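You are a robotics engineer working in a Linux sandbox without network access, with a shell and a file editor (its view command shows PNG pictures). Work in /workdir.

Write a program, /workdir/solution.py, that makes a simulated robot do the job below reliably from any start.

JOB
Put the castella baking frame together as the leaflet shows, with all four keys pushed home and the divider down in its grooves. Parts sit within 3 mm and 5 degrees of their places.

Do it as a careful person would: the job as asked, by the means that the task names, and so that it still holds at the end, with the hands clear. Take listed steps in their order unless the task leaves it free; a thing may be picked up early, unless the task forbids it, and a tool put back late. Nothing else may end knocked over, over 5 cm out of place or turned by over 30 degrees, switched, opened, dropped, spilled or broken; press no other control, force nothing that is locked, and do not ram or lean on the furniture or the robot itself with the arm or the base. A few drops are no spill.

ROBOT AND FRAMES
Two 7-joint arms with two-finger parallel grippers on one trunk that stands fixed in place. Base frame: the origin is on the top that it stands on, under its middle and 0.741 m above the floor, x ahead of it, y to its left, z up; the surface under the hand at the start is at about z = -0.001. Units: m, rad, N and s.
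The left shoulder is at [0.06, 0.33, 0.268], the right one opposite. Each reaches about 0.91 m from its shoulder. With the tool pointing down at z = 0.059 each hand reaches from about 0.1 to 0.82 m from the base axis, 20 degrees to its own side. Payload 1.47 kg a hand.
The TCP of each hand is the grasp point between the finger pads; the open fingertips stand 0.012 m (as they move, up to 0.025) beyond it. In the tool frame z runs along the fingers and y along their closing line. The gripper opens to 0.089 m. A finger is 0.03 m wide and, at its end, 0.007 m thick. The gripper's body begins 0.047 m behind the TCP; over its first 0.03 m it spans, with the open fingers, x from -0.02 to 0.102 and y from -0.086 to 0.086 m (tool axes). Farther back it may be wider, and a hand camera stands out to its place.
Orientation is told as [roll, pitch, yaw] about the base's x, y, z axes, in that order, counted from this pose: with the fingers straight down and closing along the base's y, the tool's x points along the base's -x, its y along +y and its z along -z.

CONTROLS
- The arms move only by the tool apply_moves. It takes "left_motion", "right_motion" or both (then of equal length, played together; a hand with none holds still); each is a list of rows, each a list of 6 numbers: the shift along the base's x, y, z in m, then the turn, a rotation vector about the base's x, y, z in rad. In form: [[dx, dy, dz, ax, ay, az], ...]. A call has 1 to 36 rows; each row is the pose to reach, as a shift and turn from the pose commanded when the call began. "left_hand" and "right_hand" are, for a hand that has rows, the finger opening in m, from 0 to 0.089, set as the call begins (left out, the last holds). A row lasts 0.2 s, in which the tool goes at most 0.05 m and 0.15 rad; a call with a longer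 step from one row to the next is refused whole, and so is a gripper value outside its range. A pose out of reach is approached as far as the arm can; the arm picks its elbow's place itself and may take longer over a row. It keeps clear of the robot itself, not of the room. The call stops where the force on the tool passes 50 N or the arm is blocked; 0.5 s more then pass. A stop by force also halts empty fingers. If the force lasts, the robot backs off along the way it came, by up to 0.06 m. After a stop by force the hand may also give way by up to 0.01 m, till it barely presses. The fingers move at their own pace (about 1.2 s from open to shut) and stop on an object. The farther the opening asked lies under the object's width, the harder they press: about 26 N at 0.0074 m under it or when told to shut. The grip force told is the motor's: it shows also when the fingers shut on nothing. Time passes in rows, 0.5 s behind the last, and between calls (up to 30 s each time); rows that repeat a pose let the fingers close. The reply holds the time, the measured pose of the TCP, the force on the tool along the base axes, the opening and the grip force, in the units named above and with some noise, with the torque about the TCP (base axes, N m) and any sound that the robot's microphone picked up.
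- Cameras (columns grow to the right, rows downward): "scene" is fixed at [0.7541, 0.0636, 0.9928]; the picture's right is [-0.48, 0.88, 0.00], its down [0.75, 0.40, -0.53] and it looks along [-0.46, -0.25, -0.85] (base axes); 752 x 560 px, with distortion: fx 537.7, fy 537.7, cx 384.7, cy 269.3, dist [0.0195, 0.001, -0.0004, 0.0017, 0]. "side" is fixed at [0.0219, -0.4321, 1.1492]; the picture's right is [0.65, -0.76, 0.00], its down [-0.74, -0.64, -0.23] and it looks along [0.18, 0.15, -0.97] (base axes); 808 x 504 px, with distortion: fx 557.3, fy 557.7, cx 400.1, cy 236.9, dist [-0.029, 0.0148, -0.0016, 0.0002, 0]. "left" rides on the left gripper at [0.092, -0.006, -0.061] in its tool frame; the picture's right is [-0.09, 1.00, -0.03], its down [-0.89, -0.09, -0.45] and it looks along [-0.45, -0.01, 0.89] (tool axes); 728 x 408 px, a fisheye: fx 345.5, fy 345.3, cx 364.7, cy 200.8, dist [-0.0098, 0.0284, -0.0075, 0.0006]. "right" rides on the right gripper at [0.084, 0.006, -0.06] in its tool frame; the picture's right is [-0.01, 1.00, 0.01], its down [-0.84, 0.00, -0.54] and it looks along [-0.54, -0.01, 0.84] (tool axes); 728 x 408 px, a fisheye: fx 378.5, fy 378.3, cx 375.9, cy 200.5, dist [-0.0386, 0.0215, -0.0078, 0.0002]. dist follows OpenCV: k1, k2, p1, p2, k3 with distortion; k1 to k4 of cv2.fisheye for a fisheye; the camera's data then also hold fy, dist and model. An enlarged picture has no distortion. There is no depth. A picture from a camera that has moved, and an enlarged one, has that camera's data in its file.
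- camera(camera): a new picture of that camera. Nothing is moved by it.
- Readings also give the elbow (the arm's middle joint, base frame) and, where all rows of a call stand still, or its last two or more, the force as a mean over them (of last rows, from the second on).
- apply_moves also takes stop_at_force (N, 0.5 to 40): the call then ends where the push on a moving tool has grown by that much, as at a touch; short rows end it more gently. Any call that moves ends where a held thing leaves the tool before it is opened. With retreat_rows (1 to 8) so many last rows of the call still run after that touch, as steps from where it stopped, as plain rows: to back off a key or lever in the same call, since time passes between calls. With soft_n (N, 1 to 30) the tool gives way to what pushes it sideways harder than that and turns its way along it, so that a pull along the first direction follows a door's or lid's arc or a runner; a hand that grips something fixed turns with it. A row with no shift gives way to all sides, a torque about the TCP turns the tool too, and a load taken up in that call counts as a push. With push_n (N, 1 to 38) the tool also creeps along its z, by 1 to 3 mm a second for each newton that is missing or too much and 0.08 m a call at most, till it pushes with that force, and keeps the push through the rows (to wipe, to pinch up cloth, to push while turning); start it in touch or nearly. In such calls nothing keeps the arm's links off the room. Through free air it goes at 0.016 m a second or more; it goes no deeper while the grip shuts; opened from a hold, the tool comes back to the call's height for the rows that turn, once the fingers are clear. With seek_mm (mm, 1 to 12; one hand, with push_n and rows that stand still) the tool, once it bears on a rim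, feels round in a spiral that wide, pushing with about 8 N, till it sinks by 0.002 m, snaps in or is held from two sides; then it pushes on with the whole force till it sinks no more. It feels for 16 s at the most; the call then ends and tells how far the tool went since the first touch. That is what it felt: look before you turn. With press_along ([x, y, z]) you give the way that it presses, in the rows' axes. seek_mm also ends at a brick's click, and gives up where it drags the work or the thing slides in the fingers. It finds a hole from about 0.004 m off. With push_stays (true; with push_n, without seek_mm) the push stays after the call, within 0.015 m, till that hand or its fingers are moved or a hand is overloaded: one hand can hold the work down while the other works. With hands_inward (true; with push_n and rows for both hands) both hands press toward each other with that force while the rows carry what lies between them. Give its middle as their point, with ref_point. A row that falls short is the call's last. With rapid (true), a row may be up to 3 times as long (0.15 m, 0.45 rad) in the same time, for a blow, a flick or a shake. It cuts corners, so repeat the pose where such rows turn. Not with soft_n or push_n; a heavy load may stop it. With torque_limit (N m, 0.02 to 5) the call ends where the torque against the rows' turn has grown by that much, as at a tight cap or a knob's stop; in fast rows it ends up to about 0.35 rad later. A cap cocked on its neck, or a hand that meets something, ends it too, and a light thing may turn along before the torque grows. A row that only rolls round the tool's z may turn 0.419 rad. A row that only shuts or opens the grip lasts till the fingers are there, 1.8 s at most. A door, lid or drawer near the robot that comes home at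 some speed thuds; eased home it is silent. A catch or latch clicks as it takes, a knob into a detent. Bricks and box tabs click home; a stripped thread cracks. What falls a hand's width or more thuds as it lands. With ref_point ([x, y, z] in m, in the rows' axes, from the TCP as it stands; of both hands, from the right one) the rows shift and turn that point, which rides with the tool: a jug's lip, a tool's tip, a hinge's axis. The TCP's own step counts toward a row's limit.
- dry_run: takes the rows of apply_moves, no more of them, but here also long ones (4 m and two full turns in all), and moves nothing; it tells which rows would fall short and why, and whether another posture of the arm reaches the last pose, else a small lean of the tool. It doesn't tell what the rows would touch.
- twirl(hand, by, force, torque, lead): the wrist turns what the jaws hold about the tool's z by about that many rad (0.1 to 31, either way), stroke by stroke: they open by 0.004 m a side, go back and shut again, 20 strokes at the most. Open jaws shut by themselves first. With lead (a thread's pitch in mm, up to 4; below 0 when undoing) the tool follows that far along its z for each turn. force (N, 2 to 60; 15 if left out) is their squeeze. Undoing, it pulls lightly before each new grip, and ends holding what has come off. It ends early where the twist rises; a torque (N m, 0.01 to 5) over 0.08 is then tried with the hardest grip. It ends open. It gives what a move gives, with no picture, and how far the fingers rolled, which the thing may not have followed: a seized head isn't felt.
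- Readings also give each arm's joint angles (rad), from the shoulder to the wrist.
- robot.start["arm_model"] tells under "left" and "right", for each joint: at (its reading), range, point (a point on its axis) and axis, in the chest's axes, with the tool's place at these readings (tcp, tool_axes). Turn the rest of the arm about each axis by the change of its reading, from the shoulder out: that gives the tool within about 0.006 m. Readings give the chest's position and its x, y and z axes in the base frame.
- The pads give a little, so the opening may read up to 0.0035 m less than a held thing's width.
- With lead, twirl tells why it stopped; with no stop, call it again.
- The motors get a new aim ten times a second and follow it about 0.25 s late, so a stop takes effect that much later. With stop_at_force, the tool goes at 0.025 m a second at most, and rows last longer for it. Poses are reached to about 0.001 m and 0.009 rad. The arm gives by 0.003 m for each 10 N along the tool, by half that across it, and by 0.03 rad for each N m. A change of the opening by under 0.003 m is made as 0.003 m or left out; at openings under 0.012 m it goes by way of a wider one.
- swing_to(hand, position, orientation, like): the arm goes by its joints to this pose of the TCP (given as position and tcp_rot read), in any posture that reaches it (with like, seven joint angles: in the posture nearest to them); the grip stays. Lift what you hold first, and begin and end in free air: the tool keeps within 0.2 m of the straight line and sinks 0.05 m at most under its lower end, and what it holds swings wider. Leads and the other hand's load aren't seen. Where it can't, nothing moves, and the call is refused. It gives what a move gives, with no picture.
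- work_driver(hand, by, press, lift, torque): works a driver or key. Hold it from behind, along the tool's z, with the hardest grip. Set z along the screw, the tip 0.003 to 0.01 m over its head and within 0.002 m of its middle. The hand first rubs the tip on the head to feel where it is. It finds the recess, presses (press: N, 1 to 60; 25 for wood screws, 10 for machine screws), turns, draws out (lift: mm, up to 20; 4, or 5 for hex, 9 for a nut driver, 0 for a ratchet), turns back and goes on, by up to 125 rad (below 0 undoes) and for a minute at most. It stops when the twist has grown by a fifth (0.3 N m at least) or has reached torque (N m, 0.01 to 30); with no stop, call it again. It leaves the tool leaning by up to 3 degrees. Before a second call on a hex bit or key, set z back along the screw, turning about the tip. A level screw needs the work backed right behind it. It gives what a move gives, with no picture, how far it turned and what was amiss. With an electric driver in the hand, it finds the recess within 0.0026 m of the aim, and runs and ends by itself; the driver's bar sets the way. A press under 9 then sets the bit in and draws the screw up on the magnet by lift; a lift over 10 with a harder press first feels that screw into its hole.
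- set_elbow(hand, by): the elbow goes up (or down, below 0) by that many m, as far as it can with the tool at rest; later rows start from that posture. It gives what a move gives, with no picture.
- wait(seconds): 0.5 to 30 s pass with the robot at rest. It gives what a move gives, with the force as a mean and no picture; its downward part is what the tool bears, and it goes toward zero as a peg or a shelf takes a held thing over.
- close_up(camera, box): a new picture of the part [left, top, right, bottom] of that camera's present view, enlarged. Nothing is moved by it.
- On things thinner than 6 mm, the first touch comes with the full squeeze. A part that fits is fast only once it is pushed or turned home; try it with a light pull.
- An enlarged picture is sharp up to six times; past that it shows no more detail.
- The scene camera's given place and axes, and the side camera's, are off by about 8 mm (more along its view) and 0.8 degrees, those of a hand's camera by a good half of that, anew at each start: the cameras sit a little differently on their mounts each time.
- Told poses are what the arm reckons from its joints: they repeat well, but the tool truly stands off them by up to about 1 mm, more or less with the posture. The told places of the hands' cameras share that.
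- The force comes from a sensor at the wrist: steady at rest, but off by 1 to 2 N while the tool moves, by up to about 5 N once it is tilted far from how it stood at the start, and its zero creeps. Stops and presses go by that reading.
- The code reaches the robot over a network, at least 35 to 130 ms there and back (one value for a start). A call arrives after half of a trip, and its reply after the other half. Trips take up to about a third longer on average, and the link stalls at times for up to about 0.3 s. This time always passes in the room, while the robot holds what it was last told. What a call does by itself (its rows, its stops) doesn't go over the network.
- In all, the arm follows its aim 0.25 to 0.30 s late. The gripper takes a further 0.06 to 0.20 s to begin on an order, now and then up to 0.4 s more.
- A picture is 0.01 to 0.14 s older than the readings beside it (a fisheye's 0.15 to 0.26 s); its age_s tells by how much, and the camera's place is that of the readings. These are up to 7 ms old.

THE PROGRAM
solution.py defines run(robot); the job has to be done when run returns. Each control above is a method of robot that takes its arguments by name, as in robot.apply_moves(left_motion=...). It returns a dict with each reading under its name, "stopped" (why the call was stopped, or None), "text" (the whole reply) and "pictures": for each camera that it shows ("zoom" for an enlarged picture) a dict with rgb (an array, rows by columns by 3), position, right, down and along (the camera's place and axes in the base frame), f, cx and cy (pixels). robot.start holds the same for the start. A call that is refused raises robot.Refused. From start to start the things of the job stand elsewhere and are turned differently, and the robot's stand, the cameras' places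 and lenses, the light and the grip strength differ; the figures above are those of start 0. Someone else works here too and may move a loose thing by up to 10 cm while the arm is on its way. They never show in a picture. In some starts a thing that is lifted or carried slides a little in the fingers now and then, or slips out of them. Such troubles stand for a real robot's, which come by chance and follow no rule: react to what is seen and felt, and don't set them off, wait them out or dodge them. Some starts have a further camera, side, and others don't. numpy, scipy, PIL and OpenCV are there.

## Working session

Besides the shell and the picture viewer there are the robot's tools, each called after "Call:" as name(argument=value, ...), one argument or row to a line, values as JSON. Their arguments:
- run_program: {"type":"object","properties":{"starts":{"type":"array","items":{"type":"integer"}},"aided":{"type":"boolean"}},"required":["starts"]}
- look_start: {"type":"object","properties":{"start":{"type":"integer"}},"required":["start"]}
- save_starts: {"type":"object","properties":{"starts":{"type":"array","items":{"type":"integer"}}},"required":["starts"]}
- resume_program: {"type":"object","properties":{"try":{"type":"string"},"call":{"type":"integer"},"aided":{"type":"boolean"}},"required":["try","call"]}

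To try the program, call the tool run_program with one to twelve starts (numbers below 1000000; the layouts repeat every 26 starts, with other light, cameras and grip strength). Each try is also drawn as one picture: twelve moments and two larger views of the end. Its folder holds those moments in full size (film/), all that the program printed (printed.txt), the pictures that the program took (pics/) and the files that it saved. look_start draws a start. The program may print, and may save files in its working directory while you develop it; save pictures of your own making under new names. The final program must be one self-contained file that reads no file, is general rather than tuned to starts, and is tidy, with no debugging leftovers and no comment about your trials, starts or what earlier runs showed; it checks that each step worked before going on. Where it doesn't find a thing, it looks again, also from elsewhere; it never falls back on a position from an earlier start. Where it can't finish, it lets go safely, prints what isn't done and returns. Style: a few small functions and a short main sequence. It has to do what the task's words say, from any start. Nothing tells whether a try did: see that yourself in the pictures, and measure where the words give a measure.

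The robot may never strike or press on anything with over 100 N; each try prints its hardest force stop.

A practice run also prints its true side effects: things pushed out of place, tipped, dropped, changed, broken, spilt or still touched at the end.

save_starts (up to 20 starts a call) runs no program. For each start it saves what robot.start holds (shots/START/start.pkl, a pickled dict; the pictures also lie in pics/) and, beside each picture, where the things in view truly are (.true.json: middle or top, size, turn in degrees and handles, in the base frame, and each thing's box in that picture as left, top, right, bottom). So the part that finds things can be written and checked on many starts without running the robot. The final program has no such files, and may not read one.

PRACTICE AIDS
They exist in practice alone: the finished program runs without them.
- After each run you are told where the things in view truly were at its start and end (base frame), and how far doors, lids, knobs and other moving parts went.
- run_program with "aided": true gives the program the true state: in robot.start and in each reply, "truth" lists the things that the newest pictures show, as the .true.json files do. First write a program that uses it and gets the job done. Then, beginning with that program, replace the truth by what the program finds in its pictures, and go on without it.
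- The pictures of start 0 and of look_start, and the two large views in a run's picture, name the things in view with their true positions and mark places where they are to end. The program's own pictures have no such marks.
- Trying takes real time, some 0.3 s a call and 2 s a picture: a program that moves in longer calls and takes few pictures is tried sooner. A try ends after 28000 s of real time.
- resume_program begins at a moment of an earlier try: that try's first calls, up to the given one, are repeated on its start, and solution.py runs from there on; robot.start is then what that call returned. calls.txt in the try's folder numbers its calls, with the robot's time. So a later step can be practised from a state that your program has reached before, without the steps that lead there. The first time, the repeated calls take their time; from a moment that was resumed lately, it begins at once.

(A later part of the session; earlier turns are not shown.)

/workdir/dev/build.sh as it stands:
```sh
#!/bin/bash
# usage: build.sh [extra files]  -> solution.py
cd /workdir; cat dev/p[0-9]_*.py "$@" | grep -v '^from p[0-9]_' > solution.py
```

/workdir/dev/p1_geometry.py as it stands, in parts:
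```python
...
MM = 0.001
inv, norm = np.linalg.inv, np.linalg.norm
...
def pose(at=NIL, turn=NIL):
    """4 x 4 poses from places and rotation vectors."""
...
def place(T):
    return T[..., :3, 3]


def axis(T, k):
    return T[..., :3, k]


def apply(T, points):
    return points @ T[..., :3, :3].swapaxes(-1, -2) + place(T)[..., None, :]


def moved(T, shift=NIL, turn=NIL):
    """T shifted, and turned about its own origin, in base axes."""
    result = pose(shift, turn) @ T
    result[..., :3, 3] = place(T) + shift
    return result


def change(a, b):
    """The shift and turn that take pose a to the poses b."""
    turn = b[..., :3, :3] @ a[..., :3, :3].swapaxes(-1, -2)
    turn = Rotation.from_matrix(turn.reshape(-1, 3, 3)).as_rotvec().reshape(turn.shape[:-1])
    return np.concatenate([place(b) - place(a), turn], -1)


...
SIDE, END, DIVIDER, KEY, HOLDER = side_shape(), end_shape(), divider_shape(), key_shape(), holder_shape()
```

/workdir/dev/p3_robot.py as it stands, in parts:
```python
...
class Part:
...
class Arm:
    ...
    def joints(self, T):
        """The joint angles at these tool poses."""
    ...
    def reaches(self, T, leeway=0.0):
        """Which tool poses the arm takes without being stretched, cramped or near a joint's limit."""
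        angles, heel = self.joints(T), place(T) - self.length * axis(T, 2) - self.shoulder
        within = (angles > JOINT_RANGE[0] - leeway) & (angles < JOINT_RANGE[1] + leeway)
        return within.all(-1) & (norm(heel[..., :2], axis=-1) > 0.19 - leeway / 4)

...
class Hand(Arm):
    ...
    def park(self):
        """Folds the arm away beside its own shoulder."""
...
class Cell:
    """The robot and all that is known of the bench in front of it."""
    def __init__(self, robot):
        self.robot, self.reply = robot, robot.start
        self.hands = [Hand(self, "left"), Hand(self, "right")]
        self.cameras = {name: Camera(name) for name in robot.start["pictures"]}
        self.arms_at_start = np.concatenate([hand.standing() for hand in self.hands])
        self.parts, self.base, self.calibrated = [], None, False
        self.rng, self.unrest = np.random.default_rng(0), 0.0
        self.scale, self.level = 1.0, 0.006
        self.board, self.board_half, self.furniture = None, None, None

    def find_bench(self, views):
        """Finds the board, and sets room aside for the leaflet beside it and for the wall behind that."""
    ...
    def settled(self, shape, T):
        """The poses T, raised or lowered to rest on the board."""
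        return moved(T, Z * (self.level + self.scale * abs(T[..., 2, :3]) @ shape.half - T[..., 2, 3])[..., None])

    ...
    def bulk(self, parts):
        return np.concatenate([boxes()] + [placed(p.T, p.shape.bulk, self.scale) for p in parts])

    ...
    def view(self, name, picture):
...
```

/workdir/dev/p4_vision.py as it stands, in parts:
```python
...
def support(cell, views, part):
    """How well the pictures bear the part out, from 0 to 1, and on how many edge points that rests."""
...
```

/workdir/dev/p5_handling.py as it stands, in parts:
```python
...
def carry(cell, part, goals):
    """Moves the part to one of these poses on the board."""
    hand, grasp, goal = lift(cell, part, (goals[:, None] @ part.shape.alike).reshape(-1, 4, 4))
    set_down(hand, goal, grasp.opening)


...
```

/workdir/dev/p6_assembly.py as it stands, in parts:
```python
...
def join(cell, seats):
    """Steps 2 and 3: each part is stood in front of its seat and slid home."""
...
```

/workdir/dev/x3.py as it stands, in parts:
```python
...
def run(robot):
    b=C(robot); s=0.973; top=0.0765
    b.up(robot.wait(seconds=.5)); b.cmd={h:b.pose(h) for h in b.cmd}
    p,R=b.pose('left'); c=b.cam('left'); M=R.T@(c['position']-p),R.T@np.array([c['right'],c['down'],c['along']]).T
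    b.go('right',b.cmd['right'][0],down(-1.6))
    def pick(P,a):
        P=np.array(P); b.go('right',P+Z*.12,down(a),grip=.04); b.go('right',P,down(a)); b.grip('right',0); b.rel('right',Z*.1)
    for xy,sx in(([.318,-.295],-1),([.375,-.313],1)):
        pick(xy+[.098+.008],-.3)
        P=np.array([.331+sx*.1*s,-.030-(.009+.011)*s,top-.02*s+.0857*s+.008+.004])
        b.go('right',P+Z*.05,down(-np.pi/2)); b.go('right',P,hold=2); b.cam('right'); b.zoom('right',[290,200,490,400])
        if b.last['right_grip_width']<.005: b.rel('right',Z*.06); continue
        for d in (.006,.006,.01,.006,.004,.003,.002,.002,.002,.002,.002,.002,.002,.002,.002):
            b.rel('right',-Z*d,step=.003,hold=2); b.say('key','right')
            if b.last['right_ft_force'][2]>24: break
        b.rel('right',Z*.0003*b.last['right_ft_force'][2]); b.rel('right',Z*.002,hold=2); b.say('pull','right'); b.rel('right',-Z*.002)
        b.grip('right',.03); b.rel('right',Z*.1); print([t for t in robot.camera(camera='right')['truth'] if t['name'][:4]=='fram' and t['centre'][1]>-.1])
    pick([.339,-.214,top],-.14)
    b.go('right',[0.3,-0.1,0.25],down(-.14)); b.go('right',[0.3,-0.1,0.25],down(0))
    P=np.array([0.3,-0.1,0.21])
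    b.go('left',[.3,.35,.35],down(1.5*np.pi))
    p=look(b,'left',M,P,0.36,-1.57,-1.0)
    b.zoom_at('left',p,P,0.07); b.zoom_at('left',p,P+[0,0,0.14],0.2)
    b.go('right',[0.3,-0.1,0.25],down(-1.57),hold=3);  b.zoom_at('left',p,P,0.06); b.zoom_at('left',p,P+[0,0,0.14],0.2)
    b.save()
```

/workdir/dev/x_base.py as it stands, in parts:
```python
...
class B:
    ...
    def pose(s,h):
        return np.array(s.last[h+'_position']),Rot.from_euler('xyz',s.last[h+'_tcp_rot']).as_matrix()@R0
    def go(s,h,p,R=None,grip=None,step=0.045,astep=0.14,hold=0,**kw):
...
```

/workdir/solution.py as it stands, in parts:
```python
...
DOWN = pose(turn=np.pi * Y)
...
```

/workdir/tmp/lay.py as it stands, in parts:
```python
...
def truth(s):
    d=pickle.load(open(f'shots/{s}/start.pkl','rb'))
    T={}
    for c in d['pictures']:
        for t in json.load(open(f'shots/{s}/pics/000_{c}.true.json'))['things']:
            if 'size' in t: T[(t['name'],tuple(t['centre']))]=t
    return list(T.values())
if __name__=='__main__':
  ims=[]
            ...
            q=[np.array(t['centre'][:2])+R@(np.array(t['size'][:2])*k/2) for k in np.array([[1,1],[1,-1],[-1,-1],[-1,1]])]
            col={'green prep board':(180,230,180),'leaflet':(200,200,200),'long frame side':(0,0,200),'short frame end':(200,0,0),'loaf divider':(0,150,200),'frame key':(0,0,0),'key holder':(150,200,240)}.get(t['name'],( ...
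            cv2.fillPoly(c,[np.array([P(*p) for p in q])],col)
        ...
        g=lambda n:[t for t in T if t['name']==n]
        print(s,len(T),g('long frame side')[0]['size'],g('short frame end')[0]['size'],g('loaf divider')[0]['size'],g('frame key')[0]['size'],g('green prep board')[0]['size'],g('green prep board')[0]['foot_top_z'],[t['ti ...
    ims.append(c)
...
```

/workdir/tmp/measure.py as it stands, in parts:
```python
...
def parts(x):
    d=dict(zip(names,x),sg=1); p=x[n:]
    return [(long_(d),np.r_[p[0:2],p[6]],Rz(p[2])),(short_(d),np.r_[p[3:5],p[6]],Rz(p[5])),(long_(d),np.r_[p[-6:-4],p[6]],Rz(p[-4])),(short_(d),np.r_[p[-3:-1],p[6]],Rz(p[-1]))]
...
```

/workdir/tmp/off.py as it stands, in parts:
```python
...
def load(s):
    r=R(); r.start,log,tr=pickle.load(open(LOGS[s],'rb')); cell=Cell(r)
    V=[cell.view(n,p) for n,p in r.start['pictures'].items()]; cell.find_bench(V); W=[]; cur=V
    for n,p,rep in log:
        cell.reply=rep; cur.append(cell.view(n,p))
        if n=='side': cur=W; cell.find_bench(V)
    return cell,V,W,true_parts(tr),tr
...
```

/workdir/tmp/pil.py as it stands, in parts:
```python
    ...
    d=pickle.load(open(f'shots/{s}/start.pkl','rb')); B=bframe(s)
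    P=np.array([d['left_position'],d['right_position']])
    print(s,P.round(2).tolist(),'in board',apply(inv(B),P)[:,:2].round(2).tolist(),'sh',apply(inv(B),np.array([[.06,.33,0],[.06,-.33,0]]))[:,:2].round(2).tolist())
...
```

View /workdir/start0/pics/000_scene.png

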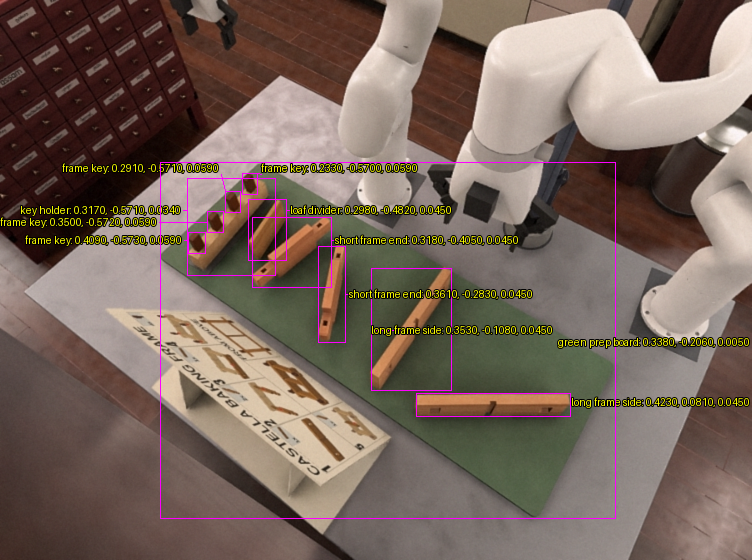

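```bash
cd /workdir && cat > dev/dbg.py <<'EOF'


# ================= development only
import pickle, time, traceback
np.set_printoptions(precision=2, suppress=True, linewidth=200)
DBG = dict(calls=0, truth=[], log=[], t0=time.time(), looks=0, quiet=False)
SHAPES = {'long frame side': SIDE, 'short frame end': END, 'loaf divider': DIVIDER, 'frame key': KEY, 'key holder': HOLDER}


def note(*a):
    def f(x):
        if isinstance(x, (float, np.floating)):
            return '%.3g' % x
        if isinstance(x, list) and x and isinstance(x[0], (float, np.floating)):
            return str(np.array(x))
        return str(x)
    if not DBG['quiet']:
        print('#%d' % DBG['calls'], *map(f, a), flush=True)


def true_error(part):
    c = [t for t in DBG['truth'] if SHAPES.get(t['name']) is part.shape and 'size' in t]
    if not c:
        return None
    t = min(c, key=lambda t: norm(t['centre'] - place(part.T)))
    yaw = np.degrees(np.arctan2(part.T[1, 0], part.T[0, 0])) - t['yaw'] - (0 if part.shape is SIDE else 90)
    return np.r_[(place(part.T) - t['centre']) / MM, (yaw + 90) % (360 if part.shape is KEY else 180) - 90, t['tilt']].round(1)


def state_of(cell):
    return dict(parts=[(p.shape.name, p.T.copy(), p.resting) for p in cell.parts], level=cell.level, scale=cell.scale,
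                board=(cell.board, cell.board_half, cell.furniture), calibrated=cell.calibrated,
                base=cell.parts.index(cell.base) if cell.base in cell.parts else None,
                cams={n: (c.error, c.tint) for n, c in cell.cameras.items()},
                hands=[(cell.parts.index(h.load) if h.load in cell.parts else None, h.hold, h.aim, h.nest, h.parked) for h in cell.hands],
                reply={k: v for k, v in cell.reply.items() if k != 'pictures'})


def restore(cell, s):
    by = {x.name: x for x in SHAPES.values()}
    cell.parts = [Part(by[n], T, r) for n, T, r in s['parts']]
    cell.level, cell.scale, cell.calibrated = s['level'], s['scale'], s['calibrated']
    cell.board, cell.board_half, cell.furniture = s['board']
    cell.base = None if s['base'] is None else cell.parts[s['base']]
    for n, (e, t) in s['cams'].items():
        cell.cameras[n].error, cell.cameras[n].tint = e, t
    for h, (k, *rest) in zip(cell.hands, s['hands']):
        h.load = None if k is None else cell.parts[k]
        h.hold, h.aim, h.nest, h.parked = rest
    cell.reply = s['reply']


def record(cell, view, parts, before):
    note('look', view.camera.name, 'pic', len(DBG['log']), 'view', view.error / MM)
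    for p, T in zip(parts, before):
        note('    ', p.shape.name, 'moved', (change(T, p.T) / MM).round(1), 'sup %.2f/%d' % support(cell, [view], p), 'err', true_error(p))


class Spy:
    def __init__(self, robot):
        self.robot, self.start, self.Refused = robot, robot.start, robot.Refused

    def __getattr__(self, name):
        def call(**arguments):
            DBG['calls'] += 1
            reply = getattr(self.robot, name)(**arguments)
            if reply.get('pictures'):
                DBG['truth'] = reply.get('truth', [])
                DBG['log'].append((DBG['calls'], reply['pictures'], DBG['truth'], state_of(DBG['cell'])))
            if reply.get('stopped'):
                note('STOP', name, reply['stopped'])
            for row in reply.get('text', '').splitlines():
                if 'sound' in row.lower() or 'heard' in row.lower():
                    note('SOUND', row)
            return reply
        return call


_cell_init, _run = Cell.__init__, run


def _init(self, robot):
    DBG['cell'] = self
    _cell_init(self, robot)


Cell.__init__ = _init


def run(robot):
    import io, contextlib
    out = io.StringIO()
    try:
        with contextlib.redirect_stdout(out):
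            _run(Spy(robot))
    except Exception:
        out.write(traceback.format_exc()[-900:])
    open('notes.txt', 'w').write(out.getvalue())
    pickle.dump((robot.start, DBG['log']), open('log.pkl', 'wb'))
    print(*[row[:200] for row in out.getvalue().splitlines() if not row.startswith('#')][-14:], sep='\n')
    print('calls', DBG['calls'], 'pictures', len(DBG['log']), 'real %.0f cpu %.0f' % (time.time() - DBG['t0'], time.process_time()))
EOF
cat > tmp/fake.py <<'EOF'
"""kinematic stand-in: checks the planners only"""
import sys,pickle,time,subprocess,types,traceback; sys.path[:0]=['tmp']
import numpy as np
from lay import truth
src=subprocess.run("cat dev/p[0-9]_*.py dev/dbg.py | grep -v '^from p[0-9]_'",shell=True,capture_output=True,text=True).stdout
import os
fn=f'/tmp/sol_{os.getpid()}.py'; open(fn,'w').write(src)
S=types.ModuleType('S'); exec(compile(src,fn,'exec'),S.__dict__); globals().update({k:v for k,v in S.__dict__.items() if not k.startswith('__')})
class Fake:
    class Refused(Exception): pass
    def __init__(s,n):
        s.start=pickle.load(open(f'shots/{n}/start.pkl','rb')); s.r={k:v for k,v in s.start.items() if k!='pictures'}; s.r['stopped']=None; s.n=0
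    def put(s,h,T):
        s.r[h.name+'_position']=place(T).tolist(); s.r[h.name+'_tcp_rot']=Rotation.from_matrix((T@DOWN)[:3,:3]).as_euler('xyz').tolist(); s.r[h.name+'_joint angles']=h.joints(T).tolist()
    def swing_to(s,hand,position,orientation,like):
        DBG['calls']+=1
        h=[h for h in DBG['cell'].hands if h.name==hand][0]
        s.put(h,pose(np.array(position),Rotation.from_euler('xyz',orientation).as_rotvec())@DOWN); return dict(s.r)
    def wait(s,**k): return dict(s.r)
    def apply_moves(s,**k):
        DBG['calls']+=1; cell=DBG['cell']
        for h in cell.hands:
            if h.name+'_motion' in k:
                rows=np.array(k[h.name+'_motion']); d=np.diff(np.r_[np.zeros((1,6)),rows],axis=0)
                assert len(rows)<=36 and norm(d[:,:3],axis=1).max()<=.05 and norm(d[:,3:],axis=1).max()<=.15,'refused'
                T=moved(h.aim,rows[-1,:3],rows[-1,3:]); s.put(h,T)
                if not h.reaches(T,.25): print('   !! unreachable glide',h.name,h.joints(T))
                if h.name+'_hand' in k:
                    w=k[h.name+'_hand']
                    for p in cell.parts:
                        if p.shape is not HOLDER and (abs(apply(inv(p.T)@T,np.array([[0,0,.02]]))[0]/cell.scale-p.shape.bulk[0,3])<p.shape.bulk[0,4]).all():
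                            w=max(w,2*cell.scale*p.shape.bulk[0,4,abs(p.T[:3,:3].T@axis(T,1)).argmax()]-.002)
                    s.r[h.name+'_grip_width']=w
        return dict(s.r)
def trial(n,quiet=True,tweak=None):
    DBG.update(calls=0,quiet=quiet); tr=truth(n); count={}
    def survey(cell):
        if cell.calibrated: raise RuntimeError('second survey')
        for h in cell.hands[::-1]: h.park()
        cell.scale=[max(t['size'])/.266 for t in tr if 'long' in t['name']][0]; b=[t for t in tr if 'board' in t['name']][0]; cell.level=b['foot_top_z'][1]
        B=pose([*b['centre'][:2],cell.level],Z*np.radians(b['yaw'])); S.find_board=lambda *a:(B,np.array(b['size'][:2])/2)
        cell.find_bench([cell.view(k,p) for k,p in cell.robot.start['pictures'].items()]); S.find_board=find_board
        cell.parts=[Part(SHAPES[t['name']],pose(t['centre'],Z*np.radians(t['yaw']+(0 if 'long' in t['name'] else 90))),'frame key'!=t['name']) for t in tr if t['name'] in SHAPES]
        for p in cell.parts:
            if p.resting: p.T=cell.settled(p.shape,p.T)
        assert len(cell.parts)==10,len(cell.parts)
        if tweak: tweak(cell)
        cell.calibrated=True
    def look(hand,parts,*a,**k): count['look']=count.get('look',0)+1
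    def carry_(*a): count['carry']=count.get('carry',0)+1; return carry(*a)
    S.survey,S.look,S.carry=survey,look,carry_
    t=time.time()
    try: S._run(Fake(n)); res='ok'
    except Setback as e: res='SETBACK '+str(e)+' | '+' > '.join(f.name for f in traceback.extract_tb(e.__traceback__)[2:])
    except Exception: res=traceback.format_exc()[-900:]
    print(n,res,'calls',DBG['calls'],count,'cpu %.0f'%(time.time()-t),flush=True)
if __name__=='__main__':
    for a in sys.argv[1:]:
        if a!='-v': trial(int(a),'-v' not in sys.argv)
EOF
export OMP_NUM_THREADS=1; python tmp/fake.py -v 0
```

```text
#3 site 1.05 18.4 [0.39 0.03 0.04] [0.1  0.99 0.  ]
#3 site 1.14 18.4 [0.41 0.05 0.04] [-0.99  0.1   0.  ]
#3 site 1.21 18.4 [ 0.36 -0.05  0.04] [0.09 1.   0.  ]
#3 site 1.28 18.4 [0.34 0.04 0.04] [0.1  0.99 0.  ]
#3 lift long side left 1.62 0.0355 [0.   0.   0.03] [ 0.  0. -1.]
#9 grip long side 0.0155 0.0175 [0. 0. 0.]
#16 lift short end right 1.62 0.0355 [0.   0.   0.03] [ 0.  0. -1.]
#23 grip short end 0.0155 0.0175 [0. 0. 0.]
#31 joint left 6.42 [0.02 0.   0.03] [ 0.  0. -1.] [0.01 0.   0.03] [-0.3   0.   -0.96]
#36 grip long side 0.0155 0.0175 [0. 0. 0.]
#42 grip short end 0.0155 0.0175 [0. 0. 0.]
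#44 slid None [-0.16 -1.49  0.    0.    0.   -0.  ] [0. 0. 0.] [0. 0. 0.]
#49 lift short end left 1.62 0.0355 [0.   0.   0.03] [ 0.  0. -1.]
#56 grip short end 0.0155 0.0175 [0. 0. 0.]
#64 joint left 6.42 [0.02 0.   0.03] [ 0.  0. -1.] [-0.01  0.    0.03] [ 0.3   0.   -0.96]
#70 grip long side 0.0155 0.0175 [0. 0. 0.]
#75 grip short end 0.0155 0.0175 [0. 0. 0.]
#77 slid None [-0.16 -1.49  0.    0.    0.   -0.  ] [0. 0. 0.] [0. 0. 0.]
#82 lift long side left 1.62 0.0355 [0.   0.   0.03] [ 0.  0. -1.]
#89 grip long side 0.0155 0.0175 [0. 0. 0.]
#96 joint left 5.53 [0.02 0.   0.03] [ 0.  0. -1.] [0.01 0.   0.02] [-0.52  0.   -0.85]
#102 grip long side 0.0155 0.0175 [0. 0. 0.]
#107 grip long side 0.0155 0.0175 [0. 0. 0.]
#107 tips 0.2 -3.82e-17
#109 slid None [-0.16 -1.49  0.    0.   -0.   -0.  ] [0. 0. 0.] [0. 0. 0.]
#114 lift key right 1.33 0.0307 [0.   0.   0.05] [ 0.  0. -1.]
#123 grip key 0.0107 0.0127 [0. 0. 0.]
#130 aim [ 0.  0.  0.  0. -0.  0.]
#132 lowered None [-0.21 -1.99 32.13 -0.    0.   -0.  ] [0. 0. 0.]
#133 lowered None [ 0.   -0.    0.97 -0.    0.   -0.  ] [0. 0. 0.]
#138 press [0. 0. 5.] [0. 0. 0.] 
#139 press [0. 0. 5.] [0. 0. 0.] 
#140 press [0. 0. 5.] [0. 0. 0.] 
#141 key [ 0.   -0.    0.97 -0.    0.   -0.  ]
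#141 lift key right 1.33 0.0307 [0.   0.   0.05] [ 0.  0. -1.]
#147 grip key 0.0107 0.0127 [0. 0. 0.]
#153 aim [ 0.  0.  0. -0.  0. -0.]
#155 lowered None [ 0.21  1.99 32.13  0.   -0.    0.  ] [0. 0. 0.]
#156 lowered None [ 0.    0.    0.97  0.   -0.    0.  ] [0. 0. 0.]
#161 press [0. 0. 5.] [0. 0. 0.] 
#162 press [0. 0. 5.] [0. 0. 0.] 
#163 press [0. 0. 5.] [0. 0. 0.] 
#164 key [ 0.    0.    0.97  0.   -0.    0.  ]
#164 lift key right 1.33 0.0307 [0.   0.   0.05] [ 0.  0. -1.]
#170 grip key 0.0107 0.0127 [0. 0. 0.]
#176 aim [ 0.  0.  0.  0. -0.  0.]
#178 lowered None [-0.21 -1.99 32.13 -0.    0.   -0.  ] [0. 0. 0.]
#179 lowered None [ 0.   -0.    0.97 -0.    0.   -0.  ] [0. 0. 0.]
#184 press [0. 0. 5.] [0. 0. 0.] 
#185 press [0. 0. 5.] [0. 0. 0.] 
#186 press [0. 0. 5.] [0. 0. 0.] 
#187 key [ 0.   -0.    0.97 -0.    0.   -0.  ]
#187 lift key right 1.33 0.0307 [0.   0.   0.05] [ 0.  0. -1.]
#193 grip key 0.0107 0.0127 [0. 0. 0.]
#199 aim [ 0.  0.  0. -0.  0. -0.]
#201 lowered None [ 0.21  1.99 32.13  0.   -0.    0.  ] [0. 0. 0.]
#202 lowered None [ 0.    0.    0.97  0.   -0.    0.  ] [0. 0. 0.]
#207 press [0. 0. 5.] [0. 0. 0.] 
#208 press [0. 0. 5.] [0. 0. 0.] 
#209 press [0. 0. 5.] [0. 0. 0.] 
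#210 key [ 0.    0.    0.97  0.   -0.    0.  ]
#210 lift divider right 1.15 0.0277 [0.   0.   0.03] [ 0.  0. -1.]
#216 grip divider 0.00774 0.00974 [0. 0. 0.]
#220 aim [ 0.  0.  0. -0.  0.  0.]
#222 lowered None [ 0.    0.   61.34  0.   -0.   -0.  ] [0. 0. 0.]
#223 lowered None [ 0.    0.    0.97  0.   -0.   -0.  ] [0. 0. 0.]
#228 press [0. 0. 5.] [0. 0. 0.] 
#229 press [0. 0. 5.] [0. 0. 0.] 
#230 press [0. 0. 5.] [0. 0. 0.] 
#231 divider [-0.08 -0.75  0.97  0.   -0.   -0.  ]
0 ok calls 233 {'carry': 4, 'look': 49} cpu 110
```

```bash
cd /workdir && dev/build.sh dev/dbg.py && export OMP_NUM_THREADS=1 && python -c "
import cProfile,pstats,sys
sys.path[:0]=['tmp']
import fake
cProfile.run('fake.trial(1)','/tmp/prof')
pstats.Stats('/tmp/prof').sort_stats('cumtime').print_stats(28)" | cut -c1-150 | tail -40
```

```text
1 ok calls 221 {'carry': 4, 'look': 49} cpu 107
Mon Jan  4 13:35:30 2027    /tmp/prof

         4123712 function calls (4119898 primitive calls) in 106.714 seconds

   Ordered by: cumulative time
   List reduced from 422 to 28 due to restriction <28>

   ncalls  tottime  percall  cumtime  percall filename:lineno(function)
        1    0.000    0.000  106.717  106.717 {built-in method builtins.exec}
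        1    0.000    0.000  106.717  106.717 <string>:1(<module>)
        1    0.000    0.000  106.717  106.717 /workdir/tmp/fake.py:35(trial)
        1    0.001    0.001  106.715  106.715 /tmp/sol_3003.py:1487(run)
       15    0.079    0.005  103.101    6.873 /tmp/sol_3003.py:1246(plan_joint)
     5340   13.062    0.002  100.861    0.019 /tmp/sol_3003.py:129(gap)
5358/1862    0.776    0.000   89.471    0.048 {built-in method builtins.sum}
       39    0.000    0.000   86.067    2.207 /tmp/sol_3003.py:25(attempt)
        1    0.000    0.000   85.753   85.753 /tmp/sol_3003.py:1362(lay_first_side)
        1    0.001    0.001   85.514   85.514 /tmp/sol_3003.py:1278(plan_site)
        4    0.000    0.000   85.481   21.370 /tmp/sol_3003.py:1310(rehearse)
       16    0.003    0.000   85.448    5.340 /tmp/sol_3003.py:1317(<genexpr>)
     5340   13.241    0.002   73.837    0.014 /tmp/sol_3003.py:120(separation)
    98591   29.046    0.000   29.046    0.000 {method 'reduce' of 'numpy.ufunc' objects}
    16020   22.311    0.001   23.944    0.001 /tmp/sol_3003.py:125(<genexpr>)
        2    0.000    0.000   18.578    9.289 /tmp/sol_3003.py:1374(join)
        3    0.001    0.000   17.895    5.965 /tmp/sol_3003.py:1391(slide_home)
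    28770    2.418    0.000   11.464    0.000 /tmp/sol_3003.py:35(unit)
     6666    0.020    0.000    7.866    0.001 {method 'all' of 'numpy.ndarray' objects}
       60    0.023    0.000    7.072    0.118 /tmp/sol_3003.py:1251(usable)
      678    0.014    0.000    7.026    0.010 /tmp/sol_3003.py:520(room)
      154    0.017    0.000    6.615    0.043 /tmp/sol_3003.py:1094(room_from_above)
    16020    0.580    0.000    3.627    0.000 /tmp/sol_3003.py:132(<genexpr>)
     9576    0.025    0.000    3.083    0.000 {method 'max' of 'numpy.ndarray' objects}
```

Call:
run_program(
  starts=[0],
  aided=true,
)

```text
start 0: the program ran to its end; ended at 355 s after 181 calls; force stops 0; side effects: the hand isn't clear of castella side; picture: runs/014_start0/film.png
truly, at the start (base frame, m): long frame side middle [0.353, -0.108, 0.045], turned -5.0 degrees; short frame end middle [0.318, -0.405, 0.045], turned 75.0 degrees; long frame side middle [0.423, 0.081, 0.045], turned -61.0 degrees; loaf divider middle [0.298, -0.482, 0.045], turned 95.0 degrees; frame key middle [0.233, -0.57, 0.059], turned -91.0 degrees; frame key middle [0.291, -0.571, 0.059], turned -91.0 degrees; short frame end middle [0.361, -0.283, 0.045], turned 112.0 degrees; frame key middle [0.35, -0.572, 0.059], turned -91.0 degrees; frame key middle [0.409, -0.573, 0.059], turned -91.0 degrees; key holder middle [0.317, -0.571, 0.034], turned -91.0 degrees; green prep board middle [0.338, -0.206, 0.005], turned -96.0 degrees
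truly, at the end (base frame, m): long frame side middle [0.401, 0.13, 0.045], turned 174.0 degrees; short frame end middle [0.293, 0.04, 0.045], turned -7.0 degrees; long frame side middle [0.381, -0.038, 0.045], turned -8.0 degrees; loaf divider middle [0.298, -0.482, 0.045], turned 95.0 degrees; frame key middle [0.233, -0.57, 0.059], turned -91.0 degrees; frame key middle [0.291, -0.571, 0.059], turned -91.0 degrees; short frame end middle [0.484, 0.011, 0.045], turned -6.0 degrees; frame key middle [0.35, -0.572, 0.059], turned -91.0 degrees; frame key middle [0.409, -0.573, 0.059], turned -91.0 degrees; green prep board middle [0.338, -0.206, 0.005], turned -96.0 degrees; leaflet middle [0.614, -0.271, 0.132], turned -98.0 degrees
Traceback (most recent call last):
  File "solution.py", line 1592, in run
    _run(Spy(robot))
    ~~~~^^^^^^^^^^^^
  File "solution.py", line 1493, in run
    join(cell, [SECOND_SIDE])
    ~~~~^^^^^^^^^^^^^^^^^^^^^
  File "solution.py", line 1388, in join
    slide_home(cell, seat, part)
    ~~~~~~~~~~^^^^^^^^^^^^^^^^^^
  File "solution.py", line 1416, in slide_home
    raise Setback(f"the {part.shape.name} did not go home")
<run_path>.Setback: the long side did not go home
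calls 181 pictures 40 real 614 cpu 127
```

```bash
cd /workdir && cut -c1-190 runs/014_start0/notes.txt | head -90
```

```text
#28 found long side [0.42 0.08 0.05] [0. 0. 1.] 0.869
#28 found key holder [ 0.32 -0.57  0.04] [0. 0. 1.] 0.783
#28 found short end [ 0.32 -0.41  0.05] [0. 0. 1.] 0.949
#28 found short end [ 0.36 -0.28  0.05] [0. 0. 1.] 0.916
#28 found divider [ 0.3  -0.48  0.05] [0. 0. 1.] 0.795
#28 found key [ 0.41 -0.57  0.06] [0.01 0.01 1.  ] 0.893
#28 found key [ 0.35 -0.57  0.06] [0.01 0.01 1.  ] 0.847
#28 found key [ 0.29 -0.57  0.06] [0.02 0.02 1.  ] 0.804
#28 found key [ 0.23 -0.57  0.06] [0.02 0.03 1.  ] 0.818
#48 site 1.06 18.4 [0.39 0.03 0.05] [0.1  0.99 0.  ]
#48 site 1.16 18.4 [0.41 0.05 0.05] [-0.99  0.1   0.  ]
#48 site 1.21 18.4 [ 0.36 -0.05  0.05] [0.08 1.   0.  ]
#48 site 1.24 18.4 [0.36 0.06 0.05] [ 0.99 -0.1   0.  ]
#48 lift long side left 1.62 0.0355 [0.   0.   0.03] [ 0.  0. -1.]
#54 look left pic 21 view [0.   0.   0.05 0.01 0.01 0.  ]
#54      long side moved [ 0.6 -0.7  0.   0.   0.  -1.5] sup 1.00/80 err [ 0.4 -1.4  0.4 -0.   0. ]
#57 grip long side 0.0177 0.0175 [ 0.   0.1 -0.4]
#61 in hand [0.98 0.75 0.87 0.95]
#61 look left pic 22 view [ 0.  0.  0.  0. -0. -0.]
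#61      long side moved [-0.2 -0.  -0.1  0.4 -0.9  0.9] sup 0.95/38 err [ 0.7 -1.   1.4  0.   1. ]
#65 lift short end right 1.62 0.0355 [0.   0.   0.03] [ 0.  0. -1.]
#70 look right pic 23 view [ 0.    0.   -0.25 -0.02 -0.04 -0.  ]
#70      short end moved [-0.4 -0.1 -0.   0.   0.   0.2] sup 0.99/139 err [-0.4 -0.4  0.4  0.4  0. ]
#73 grip short end 0.0177 0.0175 [-0.2  0.   0.6]
#78 in hand [0.99 0.61 0.35]
#78 look right pic 24 view [ 0.    0.   -0.   -0.   -0.   -0.01]
#78      short end moved [-0.1 -0.1  0.2  0.5 -0.5  1.9] sup 0.95/77 err [-0.7 -0.4  0.1  0.1  0. ]
#82 joint left 6.42 [0.02 0.   0.03] [ 0.  0. -1.] [0.01 0.   0.03] [-0.3   0.   -0.96]
#85 look right pic 25 view [ 0.    0.   -0.12  0.   -0.01  0.  ]
#85      long side moved [-0.  -0.2 -0.   0.   0.  -3.6] sup 1.00/120 err [ 0.9 -1.2  0.4 -0.2  0. ]
#88 grip long side 0.0177 0.0175 [-0.3  0.2  0.5]
#92 look left pic 26 view [ 0.    0.   -0.25  0.05  0.05 -0.  ]
#92      short end moved [ 2.   1.6 -0.   0.   0.   1.5] sup 0.97/171 err [0.4 0.4 0.4 0.1 0. ]
#95 grip short end 0.0177 0.0175 [-0.2  0.   0. ]
#96 look left pic 27 view [ 0.    0.   -0.03  0.01  0.01 -0.  ]
#96      long side moved [ 1.3 -1.6  0.  -0.   0.  -1.9] sup 0.97/37 err [ 2.2 -2.2  0.6 -0.2  0. ]
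#96      short end moved [ 0.5 -1.   0.1 -0.  -0.   1. ] sup 0.99/63 err [1.4 0.3 0.7 0.3 0. ]
#98 slid None [-0.34 -0.39 -0.63  4.02 -0.44  1.57] [1.  3.5 0. ] [-0.7 -3.2  1.2]
#104 look left pic 28 view [ 0.    0.    0.09 -0.02  0.04  0.  ]
#104      long side moved [-0.9 -0.7 -0.   0.  -0.  22.9] sup 0.93/166 err [ 1.3 -0.8  0.6  0.1  0. ]
#104      short end moved [-0.6 -0.9  0.6  0.  -0.  -6.5] sup 0.98/100 err [ 0.4 -0.1  0.9  0.5  0. ]
#104 lift short end left 1.62 0.0355 [0.   0.   0.03] [ 0.  0. -1.]
#109 look left pic 29 view [ 0.    0.   -0.1   0.01 -0.   -0.  ]
#109      short end moved [-0.   0.1 -0.   0.   0.  -0.4] sup 1.00/166 err [-0.2  0.3  0.4 -0.2  0. ]
#112 grip short end 0.0177 0.0175 [ 0.1 -0.2  0. ]
#117 in hand [1.04 1.   0.56]
#117 look left pic 30 view [ 0.    0.    0.01 -0.    0.   -0.01]
#117      short end moved [ 0.1  0.1 -0.4  4.7 -0.1  1.4] sup 1.00/67 err [ 1.   0.2 -0.4  0.1  0. ]
#121 joint left 6.42 [0.02 0.   0.03] [ 0.  0. -1.] [-0.01  0.    0.03] [ 0.3   0.   -0.96]
#125 look right pic 31 view [ 0.    0.   -0.08  0.    0.02 -0.  ]
#125      long side moved [-1.5  1.  -0.  -0.  -0.   0.9] sup 0.99/68 err [-0.2  0.2  0.6  0.1  0. ]
#128 grip long side 0.0177 0.0175 [-0.5 -0.5  0.9]
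#131 look left pic 32 view [ 0.    0.   -0.22  0.04  0.   -0.  ]
#131      short end moved [ 0.4 -0.  -0.  -0.  -0.  -2.5] sup 0.99/114 err [ 0.3 -0.3  0.5 -0.1  0. ]
#134 grip short end 0.0177 0.0175 [-0.9  0.1  1.4]
#135 look left pic 33 view [0.   0.   0.04 0.01 0.   0.  ]
#135      short end moved [  0.6   1.   -0.   -0.   -0.  -15.3] sup 0.92/49 err [ 1.   0.9  0.9 -1.4  0. ]
#135      short end moved [ 0.7  0.1  0.6 -0.   0.   0.7] sup 0.99/63 err [ 0.8 -0.1  0.6  0.   0. ]
#137 slid None [ 1.13 -0.4   0.25  4.24  2.65  3.52] [ 1.9  2.  -0.3] [-2.  -2.   0.6]
#143 look left pic 34 view [0.   0.   0.13 0.01 0.01 0.  ]
#143      long side moved [  0.2  -1.9  -0.    0.   -0.  -18.6] sup 0.94/145 err [ 0.7 -0.8  0.4 -0.   0. ]
#143      short end moved [-0.3 -0.3  0.  -0.   0.  -2.3] sup 0.89/141 err [ 1.7  0.6  0.9 -0.5  0. ]
#143      short end moved [-1.4 -1.8  0.2 -0.  -0.  -3.1] sup 0.98/100 err [0.5 0.5 0.8 0.  0. ]
#143 lift long side left 1.62 0.0355 [0.   0.   0.03] [ 0.  0. -1.]
#148 look left pic 35 view [ 0.    0.   -0.07 -0.    0.01 -0.  ]
#148      long side moved [ 0.5  0.6  0.   0.   0.  -0.6] sup 1.00/78 err [0.8 0.4 0.4 0.4 0. ]
#151 grip long side 0.0177 0.0175 [-0.3  0.3 -0.1]
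#155 in hand [1.04 0.8  0.62 0.66]
#155 look left pic 36 view [ 0.  0.  0.  0. -0. -0.]
#155      long side moved [-0.1 -0.  -0.1  0.2 -1.3  0.7] sup 1.00/35 err [ 0.6 -0.5  1.2  0.1  0. ]
#159 joint left 5.53 [-0.02  0.    0.03] [ 0.  0. -1.] [-0.01  0.    0.02] [ 0.52  0.   -0.85]
#163 look right pic 37 view [ 0.    0.   -0.07  0.02 -0.   -0.  ]
#163      long side moved [-1.5 -0.3 -0.  -0.   0.   0.5] sup 1.00/100 err [-0.7 -1.1  0.4 -0.   0. ]
#166 grip long side 0.0177 0.0175 [-0.3 -0.7  0.8]
#169 look left pic 38 view [ 0.    0.   -0.05  0.   -0.   -0.  ]
#169      long side moved [ 0.  -0.1 -0.  -0.   0.   2.3] sup 1.00/75 err [ 0.4 -0.3  0.4  0.1  0. ]
#172 grip long side 0.0177 0.0175 [0.  0.6 0.3]
#173 look left pic 39 view [ 0.    0.   -0.02  0.    0.01 -0.  ]
#173      long side moved [-0.1 -0.8  0.5  0.   0.  -1.9] sup 1.00/29 err [ 0.2 -1.   1.1  0.1  0. ]
#173      long side moved [ 0.7 -0.5 -0.   0.  -0.  -1.4] sup 0.91/40 err [ 0.2 -0.5  0.6 -0.1  0. ]
#173      short end moved [-0.9 -1.   0.  -0.  -0.  -6.8] sup 0.87/30 err [ 0.9 -0.4  0.9 -0.9  0. ]
#173      short end moved [-0.2  0.  -0.  -0.  -0.  -0.5] sup 0.90/87 err [0.2 0.5 0.8 0.  0. ]
#173 tips 0.192 0.000774
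#175 STOP apply_moves stopped in row 11 (left hand): the force on the tool changed by as much as was asked; the commanded pose now lies on the row's line, as far along as the tool got
#175 slid stopped in row 11 (left hand): the force on the tool changed by as much as was asked; the commanded pose now lies on the row's line, as far along as the tool got [ 5.69 38.7   0.23
#181 look left pic 40 view [0.   0.   0.02 0.   0.07 0.  ]
#181      long side moved [  0.9   0.7  -0.1   0.    0.  -13.5] sup 1.00/74 err [ 0.9 -0.4  0.8 -0.   0. ]
#181      long side moved [ -0.3  -5.1  -0.    0.   -0.  -39.4] sup 0.97/126 err [ 0.9 -0.6  0.6 -0.3  0. ]
#181      short end moved [ 0.2  0.7  0.  -0.   0.   6.9] sup 0.87/72 err [ 1.1  0.3  0.9 -0.5  0. ]
#181      short end moved [  1.    1.3  -0.   -0.   -0.  -11.8] sup 0.70/117 err [ 1.2 10.8  0.8  0.3  0. ]
```

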